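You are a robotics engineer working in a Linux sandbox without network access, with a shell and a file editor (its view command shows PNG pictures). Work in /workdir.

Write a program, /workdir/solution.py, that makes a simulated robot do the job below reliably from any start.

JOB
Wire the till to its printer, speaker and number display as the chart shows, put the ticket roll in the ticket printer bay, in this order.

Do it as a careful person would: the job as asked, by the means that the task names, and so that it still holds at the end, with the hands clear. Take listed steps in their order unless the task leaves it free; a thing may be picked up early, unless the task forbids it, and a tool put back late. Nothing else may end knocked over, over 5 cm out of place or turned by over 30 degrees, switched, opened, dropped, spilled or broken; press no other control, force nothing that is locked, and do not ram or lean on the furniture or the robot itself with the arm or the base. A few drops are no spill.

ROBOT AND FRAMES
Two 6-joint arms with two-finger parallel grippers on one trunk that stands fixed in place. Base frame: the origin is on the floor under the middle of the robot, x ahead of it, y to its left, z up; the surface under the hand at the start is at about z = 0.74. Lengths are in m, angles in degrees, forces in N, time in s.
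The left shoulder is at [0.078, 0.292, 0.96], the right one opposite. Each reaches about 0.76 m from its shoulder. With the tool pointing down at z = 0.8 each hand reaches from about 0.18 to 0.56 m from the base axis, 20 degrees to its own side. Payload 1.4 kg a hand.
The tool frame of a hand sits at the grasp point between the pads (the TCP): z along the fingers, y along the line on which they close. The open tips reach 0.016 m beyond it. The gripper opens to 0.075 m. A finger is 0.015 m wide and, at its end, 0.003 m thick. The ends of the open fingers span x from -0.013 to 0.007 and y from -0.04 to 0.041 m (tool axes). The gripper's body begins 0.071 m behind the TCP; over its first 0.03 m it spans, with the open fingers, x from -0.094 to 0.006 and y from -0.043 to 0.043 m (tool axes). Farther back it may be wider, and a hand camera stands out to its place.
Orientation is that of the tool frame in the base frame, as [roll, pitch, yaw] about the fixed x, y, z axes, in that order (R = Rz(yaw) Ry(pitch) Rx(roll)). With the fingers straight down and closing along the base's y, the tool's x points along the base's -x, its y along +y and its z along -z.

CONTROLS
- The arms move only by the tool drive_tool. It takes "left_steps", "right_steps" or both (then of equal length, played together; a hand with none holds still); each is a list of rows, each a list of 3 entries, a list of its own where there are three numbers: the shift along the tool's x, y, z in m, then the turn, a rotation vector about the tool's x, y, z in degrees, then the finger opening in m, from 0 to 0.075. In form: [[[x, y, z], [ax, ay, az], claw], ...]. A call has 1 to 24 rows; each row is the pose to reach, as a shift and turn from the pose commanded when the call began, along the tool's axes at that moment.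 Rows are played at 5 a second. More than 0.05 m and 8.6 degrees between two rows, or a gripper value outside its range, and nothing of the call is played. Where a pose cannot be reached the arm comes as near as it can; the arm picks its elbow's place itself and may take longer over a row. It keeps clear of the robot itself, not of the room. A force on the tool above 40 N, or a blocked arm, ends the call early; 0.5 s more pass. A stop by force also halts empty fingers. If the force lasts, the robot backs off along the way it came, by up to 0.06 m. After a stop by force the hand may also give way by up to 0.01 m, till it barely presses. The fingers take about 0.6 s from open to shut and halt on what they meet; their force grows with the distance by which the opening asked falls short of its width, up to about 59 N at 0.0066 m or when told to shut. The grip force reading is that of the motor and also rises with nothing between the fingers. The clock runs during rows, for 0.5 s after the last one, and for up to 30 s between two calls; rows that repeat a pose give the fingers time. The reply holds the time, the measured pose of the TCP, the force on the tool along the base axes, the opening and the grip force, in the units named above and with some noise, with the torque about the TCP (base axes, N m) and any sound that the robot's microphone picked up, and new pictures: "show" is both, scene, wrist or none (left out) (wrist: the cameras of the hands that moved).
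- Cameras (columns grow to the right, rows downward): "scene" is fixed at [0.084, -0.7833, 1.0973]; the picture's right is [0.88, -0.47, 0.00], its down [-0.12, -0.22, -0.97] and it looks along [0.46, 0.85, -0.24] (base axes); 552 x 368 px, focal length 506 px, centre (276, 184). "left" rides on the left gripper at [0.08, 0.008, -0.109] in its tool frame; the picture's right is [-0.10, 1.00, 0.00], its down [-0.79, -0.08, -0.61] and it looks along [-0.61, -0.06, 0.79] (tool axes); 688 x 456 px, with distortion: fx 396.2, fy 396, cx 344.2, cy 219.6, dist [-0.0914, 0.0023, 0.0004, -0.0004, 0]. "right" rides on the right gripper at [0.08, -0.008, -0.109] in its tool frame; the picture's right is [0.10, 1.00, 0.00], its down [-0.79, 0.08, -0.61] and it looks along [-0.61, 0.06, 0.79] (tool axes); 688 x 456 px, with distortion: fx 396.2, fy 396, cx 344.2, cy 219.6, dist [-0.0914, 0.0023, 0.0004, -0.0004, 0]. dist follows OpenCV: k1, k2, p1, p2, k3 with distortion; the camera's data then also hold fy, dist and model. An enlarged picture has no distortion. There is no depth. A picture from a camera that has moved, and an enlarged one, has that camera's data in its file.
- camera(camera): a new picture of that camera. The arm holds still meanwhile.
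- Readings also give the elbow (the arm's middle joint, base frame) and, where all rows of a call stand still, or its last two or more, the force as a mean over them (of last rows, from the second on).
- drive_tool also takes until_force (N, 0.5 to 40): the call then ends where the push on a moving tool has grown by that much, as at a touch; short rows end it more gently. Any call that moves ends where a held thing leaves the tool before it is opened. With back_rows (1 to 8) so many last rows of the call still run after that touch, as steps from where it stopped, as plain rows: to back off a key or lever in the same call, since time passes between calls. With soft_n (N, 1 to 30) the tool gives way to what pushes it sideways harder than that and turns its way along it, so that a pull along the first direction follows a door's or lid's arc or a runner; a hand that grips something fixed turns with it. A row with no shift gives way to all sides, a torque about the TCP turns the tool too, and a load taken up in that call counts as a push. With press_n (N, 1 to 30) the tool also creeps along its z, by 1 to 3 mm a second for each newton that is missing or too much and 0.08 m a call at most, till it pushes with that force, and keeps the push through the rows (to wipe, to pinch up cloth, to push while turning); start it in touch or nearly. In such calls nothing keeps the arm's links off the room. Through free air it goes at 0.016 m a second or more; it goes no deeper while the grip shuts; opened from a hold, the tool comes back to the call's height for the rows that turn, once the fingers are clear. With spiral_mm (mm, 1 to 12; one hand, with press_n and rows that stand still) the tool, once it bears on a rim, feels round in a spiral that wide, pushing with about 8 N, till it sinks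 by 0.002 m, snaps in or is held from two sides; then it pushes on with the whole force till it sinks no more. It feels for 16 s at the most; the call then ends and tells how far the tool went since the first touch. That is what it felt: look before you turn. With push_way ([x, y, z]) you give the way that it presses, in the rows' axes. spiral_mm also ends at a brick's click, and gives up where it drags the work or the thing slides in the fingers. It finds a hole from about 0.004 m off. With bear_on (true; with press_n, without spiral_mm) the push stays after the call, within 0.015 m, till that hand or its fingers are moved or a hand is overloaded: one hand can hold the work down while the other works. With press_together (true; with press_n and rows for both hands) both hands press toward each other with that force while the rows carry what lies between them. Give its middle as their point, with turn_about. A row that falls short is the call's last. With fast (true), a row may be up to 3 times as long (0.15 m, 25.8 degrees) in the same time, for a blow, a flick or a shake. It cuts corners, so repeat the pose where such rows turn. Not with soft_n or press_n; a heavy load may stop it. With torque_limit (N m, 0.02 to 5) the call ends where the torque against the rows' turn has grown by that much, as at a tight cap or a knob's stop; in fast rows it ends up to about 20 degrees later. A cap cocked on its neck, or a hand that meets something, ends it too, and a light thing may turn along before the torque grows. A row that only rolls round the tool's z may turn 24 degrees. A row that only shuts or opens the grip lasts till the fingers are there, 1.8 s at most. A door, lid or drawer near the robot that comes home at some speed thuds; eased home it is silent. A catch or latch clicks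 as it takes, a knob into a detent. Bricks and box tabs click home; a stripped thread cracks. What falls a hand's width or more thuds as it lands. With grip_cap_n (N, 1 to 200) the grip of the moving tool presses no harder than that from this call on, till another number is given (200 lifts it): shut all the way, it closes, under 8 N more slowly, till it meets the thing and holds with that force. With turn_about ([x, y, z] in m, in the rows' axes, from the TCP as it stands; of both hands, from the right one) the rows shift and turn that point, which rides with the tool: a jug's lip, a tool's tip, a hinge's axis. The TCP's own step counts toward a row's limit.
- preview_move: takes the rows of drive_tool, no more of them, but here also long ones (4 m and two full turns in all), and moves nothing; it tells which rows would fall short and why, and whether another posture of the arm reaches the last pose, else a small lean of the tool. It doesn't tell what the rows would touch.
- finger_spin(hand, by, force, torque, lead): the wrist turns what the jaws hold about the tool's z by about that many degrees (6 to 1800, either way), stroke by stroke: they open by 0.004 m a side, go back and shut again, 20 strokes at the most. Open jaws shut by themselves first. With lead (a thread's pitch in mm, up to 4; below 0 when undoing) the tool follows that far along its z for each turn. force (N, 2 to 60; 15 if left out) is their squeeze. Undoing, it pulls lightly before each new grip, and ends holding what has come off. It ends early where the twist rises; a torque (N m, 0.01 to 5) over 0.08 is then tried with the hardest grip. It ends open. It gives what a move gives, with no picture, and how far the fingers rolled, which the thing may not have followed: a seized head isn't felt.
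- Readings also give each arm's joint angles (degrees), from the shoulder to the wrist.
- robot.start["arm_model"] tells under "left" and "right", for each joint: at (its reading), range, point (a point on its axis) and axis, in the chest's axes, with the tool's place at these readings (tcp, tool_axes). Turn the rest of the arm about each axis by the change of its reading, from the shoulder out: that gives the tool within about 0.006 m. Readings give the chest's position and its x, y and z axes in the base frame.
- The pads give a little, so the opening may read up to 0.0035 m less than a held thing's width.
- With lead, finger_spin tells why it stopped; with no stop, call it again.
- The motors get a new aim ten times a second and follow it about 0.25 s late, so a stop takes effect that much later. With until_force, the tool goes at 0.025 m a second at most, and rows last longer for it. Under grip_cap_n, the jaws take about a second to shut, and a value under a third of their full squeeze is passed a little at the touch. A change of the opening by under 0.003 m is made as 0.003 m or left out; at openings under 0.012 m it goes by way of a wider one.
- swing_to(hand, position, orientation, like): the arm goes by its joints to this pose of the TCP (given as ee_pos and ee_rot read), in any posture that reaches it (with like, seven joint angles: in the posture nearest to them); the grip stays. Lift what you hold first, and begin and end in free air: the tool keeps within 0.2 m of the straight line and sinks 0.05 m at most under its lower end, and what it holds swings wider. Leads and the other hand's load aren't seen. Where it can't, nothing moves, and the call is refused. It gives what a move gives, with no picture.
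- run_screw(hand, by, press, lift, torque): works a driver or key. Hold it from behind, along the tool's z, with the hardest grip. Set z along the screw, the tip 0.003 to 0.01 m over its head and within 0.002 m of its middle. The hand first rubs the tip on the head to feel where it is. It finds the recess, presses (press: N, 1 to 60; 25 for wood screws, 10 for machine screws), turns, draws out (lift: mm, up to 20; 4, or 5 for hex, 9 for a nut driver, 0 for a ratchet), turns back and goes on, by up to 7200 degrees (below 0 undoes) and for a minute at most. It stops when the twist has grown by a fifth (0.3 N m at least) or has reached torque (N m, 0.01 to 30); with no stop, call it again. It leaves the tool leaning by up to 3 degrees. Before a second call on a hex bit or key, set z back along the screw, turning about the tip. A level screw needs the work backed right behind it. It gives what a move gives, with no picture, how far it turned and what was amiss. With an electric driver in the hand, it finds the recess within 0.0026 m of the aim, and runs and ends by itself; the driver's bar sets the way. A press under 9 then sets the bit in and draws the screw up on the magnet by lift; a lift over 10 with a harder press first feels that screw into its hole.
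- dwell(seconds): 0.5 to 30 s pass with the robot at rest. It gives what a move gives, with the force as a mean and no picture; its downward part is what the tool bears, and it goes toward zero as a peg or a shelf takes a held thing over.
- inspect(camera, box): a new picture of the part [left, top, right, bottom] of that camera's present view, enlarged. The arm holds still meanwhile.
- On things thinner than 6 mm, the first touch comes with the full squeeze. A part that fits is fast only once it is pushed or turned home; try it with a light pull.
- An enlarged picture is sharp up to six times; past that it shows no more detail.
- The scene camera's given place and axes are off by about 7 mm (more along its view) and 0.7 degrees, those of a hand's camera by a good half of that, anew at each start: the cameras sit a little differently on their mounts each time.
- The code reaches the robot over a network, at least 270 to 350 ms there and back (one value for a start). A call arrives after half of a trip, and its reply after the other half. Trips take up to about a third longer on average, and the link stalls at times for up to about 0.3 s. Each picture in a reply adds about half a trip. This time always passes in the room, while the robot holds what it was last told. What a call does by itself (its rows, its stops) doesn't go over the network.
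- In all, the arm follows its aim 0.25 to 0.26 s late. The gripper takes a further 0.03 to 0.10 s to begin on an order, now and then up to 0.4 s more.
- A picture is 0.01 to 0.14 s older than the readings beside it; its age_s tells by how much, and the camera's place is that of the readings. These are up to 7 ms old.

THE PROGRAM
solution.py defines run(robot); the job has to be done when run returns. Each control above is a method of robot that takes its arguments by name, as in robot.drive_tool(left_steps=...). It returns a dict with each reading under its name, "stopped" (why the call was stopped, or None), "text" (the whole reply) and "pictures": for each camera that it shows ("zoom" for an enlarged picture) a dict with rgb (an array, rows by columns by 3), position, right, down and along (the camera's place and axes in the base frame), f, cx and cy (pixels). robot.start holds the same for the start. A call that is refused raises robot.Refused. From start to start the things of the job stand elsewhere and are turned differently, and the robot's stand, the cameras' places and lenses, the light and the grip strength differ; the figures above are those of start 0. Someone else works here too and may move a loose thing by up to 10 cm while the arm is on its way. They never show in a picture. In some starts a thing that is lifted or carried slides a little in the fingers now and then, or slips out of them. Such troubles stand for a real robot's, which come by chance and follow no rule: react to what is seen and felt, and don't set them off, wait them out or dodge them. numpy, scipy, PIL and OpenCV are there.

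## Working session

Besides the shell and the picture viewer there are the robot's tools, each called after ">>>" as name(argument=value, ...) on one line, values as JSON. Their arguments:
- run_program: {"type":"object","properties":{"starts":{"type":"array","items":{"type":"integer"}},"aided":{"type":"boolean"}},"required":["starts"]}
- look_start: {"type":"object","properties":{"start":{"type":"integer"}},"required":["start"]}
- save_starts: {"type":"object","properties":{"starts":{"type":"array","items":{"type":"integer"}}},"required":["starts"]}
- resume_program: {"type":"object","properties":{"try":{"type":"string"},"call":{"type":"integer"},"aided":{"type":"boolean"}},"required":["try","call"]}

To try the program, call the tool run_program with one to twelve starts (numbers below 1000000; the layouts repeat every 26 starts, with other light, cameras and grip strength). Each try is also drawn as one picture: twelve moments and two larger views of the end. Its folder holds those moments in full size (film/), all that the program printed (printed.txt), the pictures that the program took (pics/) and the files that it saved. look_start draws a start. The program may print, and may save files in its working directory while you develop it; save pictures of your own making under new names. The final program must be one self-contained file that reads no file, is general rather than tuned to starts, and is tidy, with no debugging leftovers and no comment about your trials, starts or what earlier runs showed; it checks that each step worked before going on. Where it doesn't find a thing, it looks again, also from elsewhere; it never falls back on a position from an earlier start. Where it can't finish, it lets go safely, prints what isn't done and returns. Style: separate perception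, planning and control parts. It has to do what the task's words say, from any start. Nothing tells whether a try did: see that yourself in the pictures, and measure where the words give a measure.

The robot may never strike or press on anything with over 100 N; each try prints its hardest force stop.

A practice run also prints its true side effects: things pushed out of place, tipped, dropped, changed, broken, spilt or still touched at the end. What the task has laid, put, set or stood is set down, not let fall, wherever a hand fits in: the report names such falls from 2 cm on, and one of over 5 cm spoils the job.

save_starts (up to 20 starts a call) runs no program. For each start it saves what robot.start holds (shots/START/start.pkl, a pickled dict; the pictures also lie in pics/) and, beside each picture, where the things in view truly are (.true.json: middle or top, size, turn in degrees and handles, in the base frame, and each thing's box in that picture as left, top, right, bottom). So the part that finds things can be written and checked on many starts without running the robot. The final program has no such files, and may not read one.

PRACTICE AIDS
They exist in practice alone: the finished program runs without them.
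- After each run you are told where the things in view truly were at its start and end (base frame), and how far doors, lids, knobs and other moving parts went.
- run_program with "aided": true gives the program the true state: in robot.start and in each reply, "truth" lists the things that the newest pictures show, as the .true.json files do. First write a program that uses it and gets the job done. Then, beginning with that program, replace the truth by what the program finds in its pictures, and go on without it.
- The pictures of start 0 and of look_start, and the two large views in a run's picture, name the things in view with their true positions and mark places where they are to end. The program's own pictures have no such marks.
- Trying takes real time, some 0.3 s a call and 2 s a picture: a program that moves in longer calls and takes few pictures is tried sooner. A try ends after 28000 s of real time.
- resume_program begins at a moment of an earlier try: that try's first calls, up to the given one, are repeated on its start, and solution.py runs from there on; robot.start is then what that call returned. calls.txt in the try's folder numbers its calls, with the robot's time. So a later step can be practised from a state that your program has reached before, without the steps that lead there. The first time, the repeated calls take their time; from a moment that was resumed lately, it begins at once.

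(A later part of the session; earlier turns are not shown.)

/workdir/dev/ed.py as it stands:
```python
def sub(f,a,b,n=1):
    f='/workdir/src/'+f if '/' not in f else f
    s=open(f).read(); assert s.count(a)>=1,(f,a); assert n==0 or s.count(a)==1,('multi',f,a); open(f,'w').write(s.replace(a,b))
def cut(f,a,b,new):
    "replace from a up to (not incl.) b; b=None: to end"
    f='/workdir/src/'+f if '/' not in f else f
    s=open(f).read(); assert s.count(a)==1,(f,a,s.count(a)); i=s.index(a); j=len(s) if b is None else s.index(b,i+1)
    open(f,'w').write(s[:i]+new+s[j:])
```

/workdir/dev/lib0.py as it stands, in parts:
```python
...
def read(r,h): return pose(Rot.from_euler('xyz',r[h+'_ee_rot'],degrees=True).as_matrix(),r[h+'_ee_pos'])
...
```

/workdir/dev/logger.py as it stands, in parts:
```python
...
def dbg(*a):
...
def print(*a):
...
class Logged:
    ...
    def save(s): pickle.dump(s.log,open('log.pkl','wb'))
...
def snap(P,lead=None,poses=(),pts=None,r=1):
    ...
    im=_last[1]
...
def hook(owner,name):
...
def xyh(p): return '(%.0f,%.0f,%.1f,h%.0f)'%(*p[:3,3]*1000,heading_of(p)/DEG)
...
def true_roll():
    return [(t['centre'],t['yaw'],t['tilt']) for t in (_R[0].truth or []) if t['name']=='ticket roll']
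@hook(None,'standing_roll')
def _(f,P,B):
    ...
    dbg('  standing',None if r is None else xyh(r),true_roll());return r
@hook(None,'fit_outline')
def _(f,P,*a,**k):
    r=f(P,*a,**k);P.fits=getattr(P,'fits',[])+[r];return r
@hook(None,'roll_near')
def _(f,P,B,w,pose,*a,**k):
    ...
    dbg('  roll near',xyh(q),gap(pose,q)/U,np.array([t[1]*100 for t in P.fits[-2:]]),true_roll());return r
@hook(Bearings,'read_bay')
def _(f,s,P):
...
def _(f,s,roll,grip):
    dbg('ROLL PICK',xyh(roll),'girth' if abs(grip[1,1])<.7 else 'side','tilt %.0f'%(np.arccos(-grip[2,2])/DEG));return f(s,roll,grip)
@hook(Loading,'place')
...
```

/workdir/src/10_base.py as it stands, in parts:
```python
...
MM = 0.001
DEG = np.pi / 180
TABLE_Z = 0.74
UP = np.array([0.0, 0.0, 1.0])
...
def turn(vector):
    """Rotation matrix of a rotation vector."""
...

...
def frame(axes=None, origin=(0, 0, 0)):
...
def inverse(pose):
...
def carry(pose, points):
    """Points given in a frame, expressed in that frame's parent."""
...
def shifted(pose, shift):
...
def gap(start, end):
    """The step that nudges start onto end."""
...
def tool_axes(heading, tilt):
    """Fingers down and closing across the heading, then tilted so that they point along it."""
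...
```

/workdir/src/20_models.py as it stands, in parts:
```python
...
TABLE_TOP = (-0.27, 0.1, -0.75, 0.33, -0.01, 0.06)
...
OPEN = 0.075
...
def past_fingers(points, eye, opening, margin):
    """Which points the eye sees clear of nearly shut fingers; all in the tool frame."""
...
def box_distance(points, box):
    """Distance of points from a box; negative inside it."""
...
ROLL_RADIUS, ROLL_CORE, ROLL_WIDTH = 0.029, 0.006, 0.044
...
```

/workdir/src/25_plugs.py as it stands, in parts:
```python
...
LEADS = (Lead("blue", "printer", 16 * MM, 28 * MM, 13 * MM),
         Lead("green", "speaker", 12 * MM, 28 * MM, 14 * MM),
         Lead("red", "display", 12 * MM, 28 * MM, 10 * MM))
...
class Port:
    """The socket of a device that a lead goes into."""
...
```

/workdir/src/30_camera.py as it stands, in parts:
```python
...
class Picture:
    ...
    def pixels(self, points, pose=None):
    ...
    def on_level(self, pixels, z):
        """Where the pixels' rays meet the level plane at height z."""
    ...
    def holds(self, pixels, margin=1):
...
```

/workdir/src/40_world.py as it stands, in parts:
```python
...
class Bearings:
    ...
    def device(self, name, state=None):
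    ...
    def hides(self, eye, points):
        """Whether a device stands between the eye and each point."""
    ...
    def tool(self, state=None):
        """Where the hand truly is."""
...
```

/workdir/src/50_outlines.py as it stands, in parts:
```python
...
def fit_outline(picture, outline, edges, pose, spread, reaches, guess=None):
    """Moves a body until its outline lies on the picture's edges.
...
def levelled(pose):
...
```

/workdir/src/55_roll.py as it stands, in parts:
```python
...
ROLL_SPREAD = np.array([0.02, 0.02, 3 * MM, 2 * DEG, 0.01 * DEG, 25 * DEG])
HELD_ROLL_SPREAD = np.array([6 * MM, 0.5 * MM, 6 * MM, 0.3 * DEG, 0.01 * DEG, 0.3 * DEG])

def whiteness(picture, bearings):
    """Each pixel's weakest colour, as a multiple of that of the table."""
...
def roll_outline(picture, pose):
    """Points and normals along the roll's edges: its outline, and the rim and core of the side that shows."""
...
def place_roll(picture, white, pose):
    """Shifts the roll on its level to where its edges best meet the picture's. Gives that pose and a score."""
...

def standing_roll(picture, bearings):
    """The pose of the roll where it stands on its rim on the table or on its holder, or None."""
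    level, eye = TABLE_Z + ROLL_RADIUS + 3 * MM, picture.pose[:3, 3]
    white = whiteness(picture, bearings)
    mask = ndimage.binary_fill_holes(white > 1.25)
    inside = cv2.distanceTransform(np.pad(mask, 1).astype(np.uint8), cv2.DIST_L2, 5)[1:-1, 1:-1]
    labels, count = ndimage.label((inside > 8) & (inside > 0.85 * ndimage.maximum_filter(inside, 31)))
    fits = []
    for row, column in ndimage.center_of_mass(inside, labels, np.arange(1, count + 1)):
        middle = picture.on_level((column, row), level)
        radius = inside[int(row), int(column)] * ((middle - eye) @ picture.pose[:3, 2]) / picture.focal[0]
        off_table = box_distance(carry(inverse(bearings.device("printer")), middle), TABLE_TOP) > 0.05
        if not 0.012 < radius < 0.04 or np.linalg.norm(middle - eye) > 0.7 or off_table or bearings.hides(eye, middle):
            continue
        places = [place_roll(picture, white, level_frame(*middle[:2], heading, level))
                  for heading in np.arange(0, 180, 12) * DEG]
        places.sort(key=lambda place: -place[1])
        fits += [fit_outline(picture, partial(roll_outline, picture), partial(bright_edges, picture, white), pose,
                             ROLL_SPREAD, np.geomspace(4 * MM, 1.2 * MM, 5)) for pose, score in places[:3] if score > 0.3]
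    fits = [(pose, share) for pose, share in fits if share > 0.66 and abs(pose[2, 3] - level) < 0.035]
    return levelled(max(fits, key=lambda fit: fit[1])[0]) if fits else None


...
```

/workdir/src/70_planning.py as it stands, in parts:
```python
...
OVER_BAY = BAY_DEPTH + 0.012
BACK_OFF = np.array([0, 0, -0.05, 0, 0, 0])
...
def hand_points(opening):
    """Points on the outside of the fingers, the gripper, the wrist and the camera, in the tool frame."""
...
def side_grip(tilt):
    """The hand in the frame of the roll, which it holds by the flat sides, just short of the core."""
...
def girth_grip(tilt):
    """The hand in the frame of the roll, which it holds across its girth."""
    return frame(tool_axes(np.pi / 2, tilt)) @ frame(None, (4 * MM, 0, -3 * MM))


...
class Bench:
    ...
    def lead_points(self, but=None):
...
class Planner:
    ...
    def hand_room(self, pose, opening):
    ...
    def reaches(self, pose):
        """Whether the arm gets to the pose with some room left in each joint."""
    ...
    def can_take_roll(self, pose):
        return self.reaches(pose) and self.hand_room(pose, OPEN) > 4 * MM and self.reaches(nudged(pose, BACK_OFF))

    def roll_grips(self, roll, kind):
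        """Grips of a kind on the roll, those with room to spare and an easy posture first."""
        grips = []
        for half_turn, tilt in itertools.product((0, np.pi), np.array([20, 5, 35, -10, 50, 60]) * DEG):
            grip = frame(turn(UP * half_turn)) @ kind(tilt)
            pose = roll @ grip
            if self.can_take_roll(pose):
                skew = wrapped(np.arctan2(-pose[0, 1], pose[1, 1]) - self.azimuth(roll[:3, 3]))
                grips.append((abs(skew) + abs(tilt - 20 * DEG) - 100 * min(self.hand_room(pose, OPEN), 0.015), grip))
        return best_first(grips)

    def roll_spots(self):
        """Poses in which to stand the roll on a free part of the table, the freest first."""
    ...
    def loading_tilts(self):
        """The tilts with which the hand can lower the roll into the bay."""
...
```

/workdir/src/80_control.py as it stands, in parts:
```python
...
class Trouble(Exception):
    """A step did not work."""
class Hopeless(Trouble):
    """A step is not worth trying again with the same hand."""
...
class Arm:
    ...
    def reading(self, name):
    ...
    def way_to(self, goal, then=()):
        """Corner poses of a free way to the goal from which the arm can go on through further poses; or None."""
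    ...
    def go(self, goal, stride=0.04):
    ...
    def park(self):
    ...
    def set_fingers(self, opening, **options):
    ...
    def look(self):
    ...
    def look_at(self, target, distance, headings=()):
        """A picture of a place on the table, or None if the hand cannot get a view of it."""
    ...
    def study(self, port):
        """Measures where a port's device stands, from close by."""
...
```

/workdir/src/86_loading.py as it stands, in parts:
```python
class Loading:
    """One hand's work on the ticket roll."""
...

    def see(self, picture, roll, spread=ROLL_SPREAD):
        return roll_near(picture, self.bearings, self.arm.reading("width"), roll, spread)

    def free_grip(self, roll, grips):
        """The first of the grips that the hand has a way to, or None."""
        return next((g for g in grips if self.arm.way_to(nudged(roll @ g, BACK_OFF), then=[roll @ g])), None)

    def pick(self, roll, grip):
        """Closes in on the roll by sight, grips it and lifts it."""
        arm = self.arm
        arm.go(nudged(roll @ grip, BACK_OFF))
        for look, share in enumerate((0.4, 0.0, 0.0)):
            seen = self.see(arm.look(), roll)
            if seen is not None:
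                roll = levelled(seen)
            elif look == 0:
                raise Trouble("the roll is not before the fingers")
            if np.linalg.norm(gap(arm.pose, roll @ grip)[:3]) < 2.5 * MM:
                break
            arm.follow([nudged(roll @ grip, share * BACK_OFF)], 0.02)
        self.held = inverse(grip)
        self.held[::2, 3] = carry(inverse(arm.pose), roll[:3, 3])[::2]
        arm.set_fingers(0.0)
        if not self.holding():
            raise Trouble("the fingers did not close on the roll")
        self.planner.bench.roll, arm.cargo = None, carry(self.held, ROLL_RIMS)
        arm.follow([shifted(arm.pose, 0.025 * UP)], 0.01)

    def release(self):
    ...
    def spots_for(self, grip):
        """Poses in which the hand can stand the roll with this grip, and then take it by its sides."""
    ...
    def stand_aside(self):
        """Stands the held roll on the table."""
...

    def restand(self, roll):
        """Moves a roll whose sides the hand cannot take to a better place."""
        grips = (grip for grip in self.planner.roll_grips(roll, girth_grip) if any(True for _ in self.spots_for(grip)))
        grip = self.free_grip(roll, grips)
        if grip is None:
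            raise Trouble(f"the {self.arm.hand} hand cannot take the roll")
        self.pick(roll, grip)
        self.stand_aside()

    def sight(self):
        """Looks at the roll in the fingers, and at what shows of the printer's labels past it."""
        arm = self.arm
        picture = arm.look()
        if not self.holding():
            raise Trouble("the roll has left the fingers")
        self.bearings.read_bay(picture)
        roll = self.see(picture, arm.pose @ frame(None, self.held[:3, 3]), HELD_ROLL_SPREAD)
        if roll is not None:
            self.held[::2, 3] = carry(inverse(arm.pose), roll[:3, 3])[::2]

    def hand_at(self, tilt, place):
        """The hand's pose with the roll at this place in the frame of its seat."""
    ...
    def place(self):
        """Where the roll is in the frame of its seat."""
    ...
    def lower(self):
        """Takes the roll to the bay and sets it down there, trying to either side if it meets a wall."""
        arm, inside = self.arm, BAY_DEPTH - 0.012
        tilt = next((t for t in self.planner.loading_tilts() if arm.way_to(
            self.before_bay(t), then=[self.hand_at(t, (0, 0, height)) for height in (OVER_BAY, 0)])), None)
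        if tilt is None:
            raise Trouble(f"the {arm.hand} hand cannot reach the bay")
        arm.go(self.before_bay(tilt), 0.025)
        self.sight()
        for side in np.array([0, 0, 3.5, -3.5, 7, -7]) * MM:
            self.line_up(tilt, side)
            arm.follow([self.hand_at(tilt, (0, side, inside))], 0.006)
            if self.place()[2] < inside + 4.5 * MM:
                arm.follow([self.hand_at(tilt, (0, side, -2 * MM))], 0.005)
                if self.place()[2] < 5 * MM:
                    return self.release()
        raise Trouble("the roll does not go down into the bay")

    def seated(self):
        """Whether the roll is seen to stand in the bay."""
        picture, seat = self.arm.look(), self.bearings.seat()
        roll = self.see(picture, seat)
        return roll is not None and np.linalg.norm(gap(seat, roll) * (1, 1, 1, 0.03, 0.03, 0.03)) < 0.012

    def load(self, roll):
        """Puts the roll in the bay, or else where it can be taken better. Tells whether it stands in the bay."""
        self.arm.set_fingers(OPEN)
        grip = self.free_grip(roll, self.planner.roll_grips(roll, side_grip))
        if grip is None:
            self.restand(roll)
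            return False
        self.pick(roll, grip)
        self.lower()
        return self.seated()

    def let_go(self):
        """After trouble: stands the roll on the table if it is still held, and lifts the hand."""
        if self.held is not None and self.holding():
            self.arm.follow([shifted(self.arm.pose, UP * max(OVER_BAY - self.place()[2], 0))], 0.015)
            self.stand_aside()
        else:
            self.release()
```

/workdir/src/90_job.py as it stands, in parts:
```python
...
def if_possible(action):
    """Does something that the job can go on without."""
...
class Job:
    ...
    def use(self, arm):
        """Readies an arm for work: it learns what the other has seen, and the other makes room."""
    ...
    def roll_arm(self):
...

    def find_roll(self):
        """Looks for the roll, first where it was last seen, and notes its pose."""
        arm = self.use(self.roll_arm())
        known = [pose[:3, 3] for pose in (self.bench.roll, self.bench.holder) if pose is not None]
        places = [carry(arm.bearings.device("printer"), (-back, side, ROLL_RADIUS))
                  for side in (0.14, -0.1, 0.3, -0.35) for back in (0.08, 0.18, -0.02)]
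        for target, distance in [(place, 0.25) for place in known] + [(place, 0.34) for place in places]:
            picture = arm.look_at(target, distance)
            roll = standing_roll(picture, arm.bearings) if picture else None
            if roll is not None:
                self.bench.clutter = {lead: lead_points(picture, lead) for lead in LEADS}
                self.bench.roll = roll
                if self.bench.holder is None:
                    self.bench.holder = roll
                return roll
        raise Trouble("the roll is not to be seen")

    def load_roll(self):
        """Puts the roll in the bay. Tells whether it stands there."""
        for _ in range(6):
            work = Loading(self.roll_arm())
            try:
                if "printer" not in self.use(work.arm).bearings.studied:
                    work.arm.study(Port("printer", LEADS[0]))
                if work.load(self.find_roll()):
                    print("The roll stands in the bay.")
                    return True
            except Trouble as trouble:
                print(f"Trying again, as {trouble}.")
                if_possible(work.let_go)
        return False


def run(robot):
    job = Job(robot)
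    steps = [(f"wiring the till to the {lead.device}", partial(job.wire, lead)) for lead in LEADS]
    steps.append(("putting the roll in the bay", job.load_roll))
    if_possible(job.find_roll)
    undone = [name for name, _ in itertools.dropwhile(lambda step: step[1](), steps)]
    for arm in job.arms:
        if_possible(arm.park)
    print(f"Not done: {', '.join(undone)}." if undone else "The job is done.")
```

```bash
cd /workdir && cat > /tmp/e5.py <<'E'
exec(open('/workdir/dev/ed.py').read())
R='55_roll.py'
sub(R,'''HELD_ROLL_SPREAD =''','''FALLEN_SPREAD = np.array([0.01, 0.01, 0.01, 10 * DEG, 0.01 * DEG, 10 * DEG])
HELD_ROLL_SPREAD =''')
cut(R,'def standing_roll(',None,'''def roll_frame(middle, heading, lean=0.0):
    """The frame of a roll whose axis leans so far from the level."""
    return frame(turn(UP * heading) @ turn([lean, 0, 0]), middle)


def on_its_rim(roll):
    return abs(roll[2, 1]) < np.sin(10 * DEG)


def upright(roll):
    """The same roll, its frame spun so that z is uppermost, and levelled if it stands on its rim."""
    lean = 0.0 if on_its_rim(roll) else np.arcsin(np.clip(roll[2, 1], -1, 1))
    return roll_frame(roll[:3, 3], np.arctan2(-roll[0, 1], roll[1, 1]), lean)


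def white_lumps(picture, white, level):
    """The middles of the white patches that, at this height, would be about as large as the roll."""
    mask = ndimage.binary_fill_holes(white > 1.25)
    inside = cv2.distanceTransform(np.pad(mask, 1).astype(np.uint8), cv2.DIST_L2, 5)[1:-1, 1:-1]
    labels, count = ndimage.label((inside > 8) & (inside > 0.85 * ndimage.maximum_filter(inside, 31)))
    for row, column in ndimage.center_of_mass(inside, labels, np.arange(1, count + 1)):
        middle = picture.on_level((column, row), level)
        depth = (middle - picture.pose[:3, 3]) @ picture.pose[:3, 2]
        if 0.012 < inside[int(row), int(column)] * depth / picture.focal[0] < 0.04 and depth < 0.65:
            yield middle


def likely_rolls(picture, white, poses, count):
    places = sorted((place_roll(picture, white, pose) for pose in poses), key=lambda place: -place[1])
    return [pose for pose, score in places[:count] if score > 0.3]


def roll_on_table(picture, bearings):
    """The pose of the roll where it stands on its rim, on the table or its holder, or lies on its side; or None."""
    def fit(pose, spread):
        return fit_outline(picture, partial(roll_outline, picture), partial(bright_edges, picture, white), pose,
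                           spread, np.geomspace(4 * MM, 1.2 * MM, 5))

    level, white, fits = TABLE_Z + ROLL_RADIUS + 3 * MM, whiteness(picture, bearings), []
    for middle in white_lumps(picture, white, level):
        off_table = box_distance(carry(inverse(bearings.device("printer")), middle), TABLE_TOP) > 0.05
        if off_table or bearings.hides(picture.pose[:3, 3], middle):
            continue
        standing = [roll_frame(middle, heading) for heading in np.arange(0, 180, 12) * DEG]
        lying = [roll_frame(middle - 0.008 * UP, 0, np.pi / 2)]
        fits += [fit(pose, ROLL_SPREAD) for pose in likely_rolls(picture, white, standing, 3)]
        fits += [fit(pose, FALLEN_SPREAD) for pose in likely_rolls(picture, white, lying, 1)]
    fits = [(pose, share) for pose, share in fits if share > 0.66 and abs(pose[2, 3] - level) < 0.035]
    return upright(max(fits, key=lambda fit: fit[1])[0]) if fits else None


def roll_near(picture, bearings, opening, guesses, spread):
    """The roll's pose if it is seen close to one of these, else None. It may be partly hidden."""
    eye, to_tool = picture.pose[:3, 3], inverse(bearings.tool())

    def outline(placed):
        points, normals = roll_outline(picture, placed)
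        spots = carry(placed, points)
        free = (picture.holds(picture.pixels(spots), margin=4) & ~bearings.hides(eye, spots)
                & past_fingers(carry(to_tool, spots), carry(to_tool, eye), opening, 0.0))
        return (points[free], normals[free]) if free.sum() > 30 else (points, normals)

    edges = partial(any_edges, picture, whiteness(picture, bearings))
    fits = [fit_outline(picture, outline, edges, guess, spread, np.geomspace(reach, 1.2 * MM, 5))
            for guess in guesses for reach in (8 * MM, 4 * MM)]
    pose, share = max(fits, key=lambda fit: fit[1], default=(None, 0))
    return pose if share > 0.62 else None


def roll_on_printer(picture, bearings):
    """The pose of the roll where it has come to rest in the bay or on the printer, however it lies; or None."""
    white, seat, guesses = whiteness(picture, bearings), bearings.seat(), []
    for middle in white_lumps(picture, white, seat[2, 3] + 0.012):
        if np.linalg.norm(middle - seat[:3, 3]) < 0.07:
            turns = itertools.product(np.arange(0, 360, 20) * DEG, np.array([0, 25, 50, 80]) * DEG)
            guesses += [seat, *likely_rolls(picture, white, [roll_frame(middle, *each) for each in turns], 5)]
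    roll = roll_near(picture, bearings, OPEN, guesses, FALLEN_SPREAD)
    return None if roll is None else upright(roll)


def is_seated(roll, bearings):
    """Whether a roll in this pose stands on its rim in the bay."""
    seat = bearings.seat()
    return np.linalg.norm(roll[:3, 3] - seat[:3, 3]) < 0.012 and abs(roll[:3, 1] @ seat[:3, 1]) > np.cos(13 * DEG)
''')
G='70_planning.py'
sub(G,'''    return frame(tool_axes(np.pi / 2, tilt)) @ frame(None, (4 * MM, 0, -3 * MM))
''','''    return frame(tool_axes(np.pi / 2, tilt), (0, -0.01 * np.sin(tilt), 0)) @ frame(None, (4 * MM, 0, -3 * MM))
''')
sub(G,'''        return self.reaches(pose) and self.hand_room(pose, OPEN) > 4 * MM and self.reaches(nudged(pose, BACK_OFF))
''','''        return (carry(pose, hand_points(OPEN))[:, 2].min() > TABLE_Z + 6 * MM and self.hand_room(pose, OPEN) > 4 * MM
                and self.reaches(pose) and self.reaches(nudged(pose, BACK_OFF)))
''')
sub(G,'np.array([20, 5, 35, -10, 50, 60]) * DEG','np.array([20, 5, 35, -10, 50, 55, 60]) * DEG')
D='86_loading.py'
cut(D,'    def see(self','    def free_grip','''    def see(self, picture, roll, spread):
        return roll_near(picture, self.bearings, self.arm.reading("width"), [roll], spread)

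''')
sub(D,'''            seen = self.see(arm.look(), roll)
            if seen is not None:
                roll = levelled(seen)
''','''            seen = self.see(arm.look(), roll, ROLL_SPREAD if on_its_rim(roll) else FALLEN_SPREAD)
            if seen is not None:
                roll = levelled(seen) if on_its_rim(roll) else frame(roll[:3, :3], seen[:3, 3])
''')
cut(D,'    def restand(self','    def sight(self','''    def restand(self, roll):
        """Stands a roll whose sides the hand cannot take in a better place."""
        spins = np.arange(0, 360, 30) * DEG if abs(roll[2, 1]) > 0.9 else [0]
        for pose in (nudged(roll, (0, 0, 0, 0, spin, 0)) for spin in spins):
            grips = self.planner.roll_grips(pose, girth_grip)
            grip = self.free_grip(pose, (grip for grip in grips if next(self.spots_for(grip), None) is not None))
            if grip is not None:
                self.pick(pose, grip)
                return self.stand_aside()
        raise Trouble(f"the {self.arm.hand} hand cannot take the roll")

''')
sub(D,'''                if self.place()[2] < 5 * MM:
                    return self.release()
''','''                if self.place()[2] < 5 * MM:
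                    self.planner.bench.roll = self.bearings.seat()
                    return self.release()
''')
cut(D,'    def seated(self','    def let_go','''    def load(self, roll):
        """Puts the roll in the bay, or else where it can be taken better."""
        self.arm.set_fingers(OPEN)
        grip = self.free_grip(roll, self.planner.roll_grips(roll, side_grip))
        if grip is None:
            return self.restand(roll)
        self.pick(roll, grip)
        self.lower()

''')
J='90_job.py'
cut(J,'    def find_roll(self','def run(','''    def find_roll(self):
        """Looks for the roll, first where it was last known to be, and notes its pose."""
        arm = self.use(self.roll_arm())
        last = [] if self.bench.holder is None else [arm.pose if self.bench.roll is None else self.bench.roll]
        views = [((*pose[:2, 3], min(pose[2, 3], TABLE_Z + 0.08)), 0.25) for pose in last]
        views += [(carry(arm.bearings.device("printer"), (-back, side, ROLL_RADIUS)), 0.34)
                  for side in (0.14, -0.1, 0.3, -0.35) for back in (0.08, -0.02, 0.18)]
        for target, distance in views:
            picture = arm.look_at(np.array(target), distance)
            for finder in (roll_on_table, roll_on_printer) if picture else ():
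                roll = finder(picture, arm.bearings)
                if roll is not None:
                    self.bench.clutter = {lead: lead_points(picture, lead) for lead in LEADS}
                    self.bench.roll, self.bench.holder = roll, self.bench.holder if last else roll
                    return roll
        raise Hopeless("the roll is not to be seen")

    def load_roll(self):
        """Puts the roll in the bay, and looks at it. Tells whether it stands there."""
        setbacks = 0
        while setbacks < 12:
            work = Loading(self.roll_arm())
            try:
                if "printer" not in self.use(work.arm).bearings.studied:
                    work.arm.study(Port("printer", LEADS[0]))
                roll = self.find_roll()
                if is_seated(roll, work.bearings):
                    return True
                setbacks += 1
                work.load(roll)
            except Trouble as trouble:
                print(f"Trying again, as {trouble}.")
                setbacks += 3 if isinstance(trouble, Hopeless) else 1
                if_possible(work.let_go)
        return False


''')
cut(J,'def run(',None,'''def run(robot):
    """Does the steps in their order, then goes through them once more to see that each still holds."""
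    job = Job(robot)
    steps = [(f"wiring the till to the {lead.device}", partial(job.wire, lead)) for lead in LEADS]
    steps.append(("putting the roll in the bay", job.load_roll))
    if_possible(job.find_roll)
    undone = [name for name, _ in itertools.dropwhile(lambda step: step[1](), steps)]
    undone = undone or [name for name, step in steps if not step()]
    for arm in job.arms:
        if_possible(arm.park)
    print(f"Not done: {', '.join(undone)}." if undone else "The job is done.")
''')
L='/workdir/dev/logger.py'
cut(L,"@hook(None,'standing_roll')","@hook(None,'fit_outline')",'''def lean(r): return 'lean %.0f'%(np.arcsin(np.clip(r[2,1],-1,1))/DEG)
for _n in ('roll_on_table','roll_on_printer'):
  @hook(None,_n)
  def _(f,P,B,_n=_n):
    P.fits=[];r=f(P,B)
    if r is not None: snap(P,pts=carry(r,roll_outline(P,r)[0]))
    dbg(' ',_n,None if r is None else (xyh(r),lean(r),gap(B.seat(),r)[:3]/MM),np.array([t[1]*100 for t in P.fits]).round(),true_roll());return r
''')
cut(L,"@hook(None,'roll_near')","@hook(Bearings,'read_bay')",'''@hook(Loading,'see')
def _(f,s,P,pose,*a,**k):
    r=f(s,P,pose,*a,**k);q,sh=max(P.fits[-2:],key=lambda t:t[1]);snap(P,pts=carry(q,roll_outline(P,q)[0]))
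    dbg('  roll near',xyh(q),gap(pose,q)/U,np.array([t[1]*100 for t in P.fits[-2:]]),true_roll());return r
''')
sub(L,"'girth' if abs","lean(roll),'girth' if abs")
E
python /tmp/e5.py; cat > dev/x7.py <<'E'
# roll scenarios: put the roll somewhere awkward, then let load_roll deal with it
def run(robot):
    robot=Logged(robot)
    try:
        job=Job(robot);roll=job.find_roll();arm=job.roll_arm();arm.study(Port('printer',LEADS[0]));roll=job.find_roll()
        w=Loading(arm);P=arm.planner
        mode=int(round(abs(robot.start['left_ee_pos'][0]+robot.start['left_ee_pos'][1])*1e4))%4
        mode=MODES.get(round(robot.start['truth'][[t['name'] for t in robot.start['truth']].index('ticket roll')]['yaw']),mode)
        print('mode',mode)
        grip=w.free_grip(roll,P.roll_grips(roll,side_grip));w.pick(roll,grip)
        if mode==0:   # topple it on the table
            for spot in P.roll_spots():
                pose=shifted(spot,0.03*UP)@frame(turn([55*DEG,0,0]))@side_grip(10*DEG)
                if P.can_take_roll(pose) and arm.way_to(pose): break
            arm.go(pose,0.025)
        else:
            tilt=next(P.loading_tilts())
            off={1:(0,0.016,OVER_BAY),2:(0.004,0.001,OVER_BAY),3:(0,0.004,OVER_BAY)}[mode]
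            pose=w.hand_at(tilt,off)
            if mode==3:
                c=carry(pose,w.held[:3,3]);pose=frame(None,c)@frame(turn(UP*35*DEG))@frame(None,-c)@pose
            arm.go(pose,0.025)
        arm.set_fingers(OPEN);w.let_go()
        print('dropped');print(job.load_roll());job.arms[0].park()
    except Exception: dbg(traceback.format_exc());raise
    finally: robot.save()
MODES={15:0,132:1,-68:0,-103:2,52:3,85:1,102:0,158:3}
E
dev/build.sh dev/logger.py dev/x7.py
```

```text
2289 solution.py
```

>>> run_program(starts=[1,2,3,4,5,7], aided=true)

```text
start 1: the program ran to its end; ended at 95 s after 60 calls; force stops 0; side effects: none; picture: runs/023_start1/film.png
truly, at the start (base frame, m): blue lead middle [0.395, 0.258, 0.743]; blue plug middle [0.465, 0.151, 0.746], turned -105.0 degrees; blue plug middle [0.509, 0.316, 0.746], turned -105.0 degrees; green lead middle [0.353, -0.106, 0.743]; green plug middle [0.425, -0.034, 0.746], turned -85.0 degrees; green plug middle [0.437, -0.163, 0.746], turned -85.0 degrees; red lead middle [0.213, -0.141, 0.72]; red plug middle [0.344, 0.022, 0.746], turned -94.0 degrees; red plug middle [0.322, -0.321, 0.747], turned -93.0 degrees; ticket roll middle [0.495, 0.435, 0.773], turned 15.0 degrees; ticket printer bay top [0.584, 0.21, 0.82], turned -90.0 degrees; roll holder middle [0.495, 0.435, 0.745], turned 15.0 degrees
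truly, at the end (base frame, m): blue lead middle [0.395, 0.258, 0.743]; blue plug middle [0.465, 0.151, 0.746], turned -105.0 degrees; blue plug middle [0.509, 0.316, 0.746], turned -105.0 degrees; green lead middle [0.353, -0.106, 0.743]; green plug middle [0.425, -0.034, 0.746], turned -85.0 degrees; green plug middle [0.437, -0.163, 0.746], turned -85.0 degrees; red lead middle [0.213, -0.141, 0.72]; red plug middle [0.344, 0.022, 0.746], turned -94.0 degrees; red plug middle [0.322, -0.321, 0.747], turned -93.0 degrees; ticket roll middle [0.584, 0.212, 0.849], turned -90.0 degrees; ticket printer bay top [0.584, 0.21, 0.82], turned -90.0 degrees; roll holder middle [0.495, 0.435, 0.745], turned 15.0 degrees
[14] mode 0
[29] dropped
[58] True

start 2: the program ran to its end; ended at 136 s after 88 calls; force stops 0; side effects: none; picture: runs/023_start2/film.png
truly, at the start (base frame, m): blue lead middle [0.3, 0.289, 0.743]; blue plug middle [0.378, 0.188, 0.746], turned -100.0 degrees; blue plug middle [0.409, 0.355, 0.746], turned -101.0 degrees; green lead middle [0.334, -0.162, 0.743]; green plug middle [0.372, -0.068, 0.746], turned -62.0 degrees; green plug middle [0.433, -0.183, 0.746], turned -62.0 degrees; red lead middle [0.28, -0.154, 0.742]; red plug middle [0.399, 0.025, 0.746], turned -87.0 degrees; red plug middle [0.417, -0.32, 0.746], turned -87.0 degrees; ticket roll middle [0.448, 0.442, 0.773], turned 132.0 degrees; ticket printer bay top [0.534, 0.31, 0.82], turned -90.0 degrees; roll holder middle [0.449, 0.442, 0.745], turned 132.0 degrees; cream till middle [0.642, 0.038, 0.808], turned -96.0 degrees
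truly, at the end (base frame, m): blue lead middle [0.3, 0.289, 0.743]; blue plug middle [0.378, 0.188, 0.746], turned -100.0 degrees; blue plug middle [0.409, 0.355, 0.746], turned -101.0 degrees; green lead middle [0.334, -0.162, 0.743]; green plug middle [0.372, -0.068, 0.746], turned -62.0 degrees; green plug middle [0.433, -0.183, 0.746], turned -62.0 degrees; red lead middle [0.28, -0.154, 0.742]; red plug middle [0.399, 0.025, 0.746], turned -87.0 degrees; red plug middle [0.417, -0.32, 0.746], turned -87.0 degrees; ticket roll middle [0.538, 0.308, 0.849], turned 90.0 degrees; ticket printer bay top [0.534, 0.31, 0.82], turned -90.0 degrees; roll holder middle [0.449, 0.443, 0.745], turned 132.0 degrees
[12] mode 1
[26] dropped
[86] True

start 3: the program ran to its end; ended at 100 s after 68 calls; force stops 0; side effects: none; picture: runs/023_start3/film.png
truly, at the start (base frame, m): blue lead middle [0.308, -0.029, 0.743]; blue plug middle [0.394, -0.124, 0.746], turned -96.0 degrees; blue plug middle [0.412, 0.045, 0.746], turned -96.0 degrees; green lead middle [0.314, -0.271, 0.743]; green plug middle [0.351, -0.176, 0.746], turned -61.0 degrees; green plug middle [0.412, -0.293, 0.746], turned -62.0 degrees; red lead middle [0.265, -0.351, 0.742]; red plug middle [0.423, -0.205, 0.746], turned -97.0 degrees; red plug middle [0.36, -0.543, 0.746], turned -100.0 degrees; ticket roll middle [0.332, 0.216, 0.773], turned -68.0 degrees; ticket printer bay top [0.534, 0.06, 0.82], turned -90.0 degrees; roll holder middle [0.331, 0.216, 0.745], turned -68.0 degrees; cream till middle [0.647, -0.198, 0.808], turned -92.0 degrees
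truly, at the end (base frame, m): blue lead middle [0.308, -0.029, 0.743]; blue plug middle [0.394, -0.124, 0.746], turned -96.0 degrees; blue plug middle [0.412, 0.045, 0.746], turned -96.0 degrees; green lead middle [0.314, -0.271, 0.743]; green plug middle [0.351, -0.176, 0.746], turned -61.0 degrees; green plug middle [0.412, -0.293, 0.746], turned -62.0 degrees; red lead middle [0.265, -0.351, 0.742]; red plug middle [0.423, -0.205, 0.746], turned -97.0 degrees; red plug middle [0.36, -0.543, 0.746], turned -100.0 degrees; ticket roll middle [0.533, 0.06, 0.849], turned -90.0 degrees; ticket printer bay top [0.534, 0.06, 0.82], turned -90.0 degrees; cream till middle [0.647, -0.198, 0.808], turned -92.0 degrees
[20] mode 0
[35] dropped
[66] True

start 4: the program ran to its end; ended at 52 s after 34 calls; force stops 0; side effects: ticket roll was let fall 2 cm into its place; picture: runs/023_start4/film.png
truly, at the start (base frame, m): blue lead middle [0.331, 0.229, 0.743]; blue plug middle [0.417, 0.134, 0.746], turned -96.0 degrees; blue plug middle [0.436, 0.303, 0.746], turned -96.0 degrees; green lead middle [0.338, -0.155, 0.743]; green plug middle [0.399, -0.074, 0.746], turned -77.0 degrees; green plug middle [0.428, -0.201, 0.746], turned -77.0 degrees; red lead middle [0.294, -0.169, 0.742]; red plug middle [0.43, -0.002, 0.746], turned -93.0 degrees; red plug middle [0.415, -0.347, 0.746], turned -93.0 degrees; ticket roll middle [0.441, 0.448, 0.773], turned -103.0 degrees; ticket printer bay top [0.534, 0.26, 0.82], turned -90.0 degrees; roll holder middle [0.441, 0.448, 0.745], turned -103.0 degrees
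truly, at the end (base frame, m): blue lead middle [0.331, 0.229, 0.743]; blue plug middle [0.417, 0.134, 0.746], turned -96.0 degrees; blue plug middle [0.436, 0.303, 0.746], turned -96.0 degrees; green lead middle [0.338, -0.155, 0.743]; green plug middle [0.399, -0.074, 0.746], turned -77.0 degrees; green plug middle [0.428, -0.201, 0.746], turned -77.0 degrees; red lead middle [0.294, -0.169, 0.742]; red plug middle [0.43, -0.002, 0.746], turned -93.0 degrees; red plug middle [0.415, -0.347, 0.746], turned -93.0 degrees; ticket roll middle [0.532, 0.261, 0.849], turned -90.0 degrees; ticket printer bay top [0.534, 0.26, 0.82], turned -90.0 degrees; roll holder middle [0.441, 0.447, 0.745], turned -103.0 degrees
[12] mode 2
[26] dropped
[32] True

start 5: the program ran to its end; ended at 168 s after 107 calls; force stops 0; side effects: none; picture: runs/023_start5/film.png
truly, at the start (base frame, m): blue lead middle [0.363, 0.193, 0.743]; blue plug middle [0.484, 0.153, 0.746], turned -66.0 degrees; blue plug middle [0.416, 0.309, 0.746], turned -66.0 degrees; green lead middle [0.363, 0.006, 0.743]; green plug middle [0.458, 0.041, 0.746], turned -110.0 degrees; green plug middle [0.415, -0.081, 0.746], turned -110.0 degrees; red lead middle [0.229, -0.079, 0.731]; red plug middle [0.341, 0.103, 0.746], turned -86.0 degrees; red plug middle [0.366, -0.241, 0.746], turned -86.0 degrees; ticket roll middle [0.437, 0.485, 0.773], turned 52.0 degrees; ticket printer bay top [0.584, 0.36, 0.82], turned -90.0 degrees; roll holder middle [0.437, 0.485, 0.745], turned 52.0 degrees
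truly, at the end (base frame, m): blue lead middle [0.363, 0.193, 0.743]; blue plug middle [0.484, 0.153, 0.746], turned -66.0 degrees; blue plug middle [0.416, 0.309, 0.746], turned -66.0 degrees; green lead middle [0.363, 0.006, 0.743]; green plug middle [0.458, 0.041, 0.746], turned -110.0 degrees; green plug middle [0.415, -0.081, 0.746], turned -110.0 degrees; red lead middle [0.229, -0.079, 0.731]; red plug middle [0.341, 0.103, 0.746], turned -86.0 degrees; red plug middle [0.366, -0.241, 0.746], turned -86.0 degrees; ticket roll middle [0.586, 0.359, 0.849], turned 90.0 degrees; ticket printer bay top [0.584, 0.36, 0.82], turned -90.0 degrees; roll holder middle [0.437, 0.484, 0.745], turned 52.0 degrees
[12] mode 3
[26] dropped
[32] Trying again, as the left hand cannot take the roll.
[32] Going on, though the left arm cannot reach.
[52] Trying again, as the left arm did not get there: stopped in row 5 (left hand): the held thing left the tool; the commanded pose is now the measured one.
[105] True

start 7: the program ran to its end; ended at 94 s after 60 calls; force stops 0; side effects: none; picture: runs/023_start7/film.png
truly, at the start (base frame, m): blue lead middle [0.285, 0.135, 0.743]; blue plug middle [0.355, 0.028, 0.746], turned -105.0 degrees; blue plug middle [0.399, 0.192, 0.746], turned -105.0 degrees; green lead middle [0.275, -0.25, 0.743]; green plug middle [0.325, -0.162, 0.746], turned -70.0 degrees; green plug middle [0.37, -0.284, 0.746], turned -70.0 degrees; red lead middle [0.281, -0.271, 0.742]; red plug middle [0.418, -0.106, 0.746], turned -93.0 degrees; red plug middle [0.4, -0.45, 0.746], turned -93.0 degrees; ticket roll middle [0.501, 0.416, 0.773], turned 102.0 degrees; ticket printer bay top [0.534, 0.16, 0.82],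 turned -90.0 degrees; roll holder middle [0.502, 0.416, 0.745], turned 102.0 degrees; cream till middle [0.643, -0.121, 0.808], turned -97.0 degrees
truly, at the end (base frame, m): blue lead middle [0.285, 0.135, 0.743]; blue plug middle [0.355, 0.028, 0.746], turned -105.0 degrees; blue plug middle [0.399, 0.192, 0.746], turned -105.0 degrees; green lead middle [0.275, -0.25, 0.743]; green plug middle [0.325, -0.162, 0.746], turned -70.0 degrees; green plug middle [0.37, -0.284, 0.746], turned -70.0 degrees; red lead middle [0.281, -0.271, 0.742]; red plug middle [0.418, -0.106, 0.746], turned -93.0 degrees; red plug middle [0.4, -0.45, 0.746], turned -93.0 degrees; ticket roll middle [0.532, 0.161, 0.849], turned 90.0 degrees; ticket printer bay top [0.534, 0.16, 0.82], turned -90.0 degrees; roll holder middle [0.502, 0.417, 0.745], turned 102.0 degrees
[14] mode 0
[29] dropped
[58] True
```

```bash
cd /workdir; ls; wc -l src/*.py; ls dev
```

```text
__pycache__
dev
keep
pics
runs
shots
solution.py
src
start0
   141 src/10_base.py
   184 src/20_models.py
    44 src/25_plugs.py
   127 src/30_camera.py
   281 src/40_world.py
   230 src/50_outlines.py
   145 src/55_roll.py
   236 src/70_planning.py
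   191 src/80_control.py
   249 src/84_plugging.py
   142 src/86_loading.py
   147 src/90_job.py
  2117 total
P.pkl
ba.py
ba2.py
build.sh
c22.json
dbg.sh
ed.py
fing.py
glyph.py
kinfit.py
lib0.py
logger.py
m0.png
m1.png
m2.png
mk_picks.py
mkres.sh
montage.py
mv.sh
picks.pkl
plugs.pkl
poses.pkl
replay.py
sfm.py
src.py
stats.py
stats2.py
steps.py
t_22.py
t_22b.py
t_bay.py
t_bay2.py
t_dims.py
t_hand.py
t_k.py
t_lag.py
t_lag2.py
t_lag3.py
t_lay.py
t_pick.py
t_plug.py
t_roll.py
t_roll2.py
t_roll3.py
t_roll4.py
t_row.py
t_seat.py
t_tips.py
t_tips2.py
t_track.py
t_way.py
t_world.py
tri.py
v1.py
v2.py
v3.py
v4.py
v5.py
wire.py
x0.pkl
x1.py
x2.py
x3.py
x4.py
x5.py
x6.py
x7.py
xres.py
```

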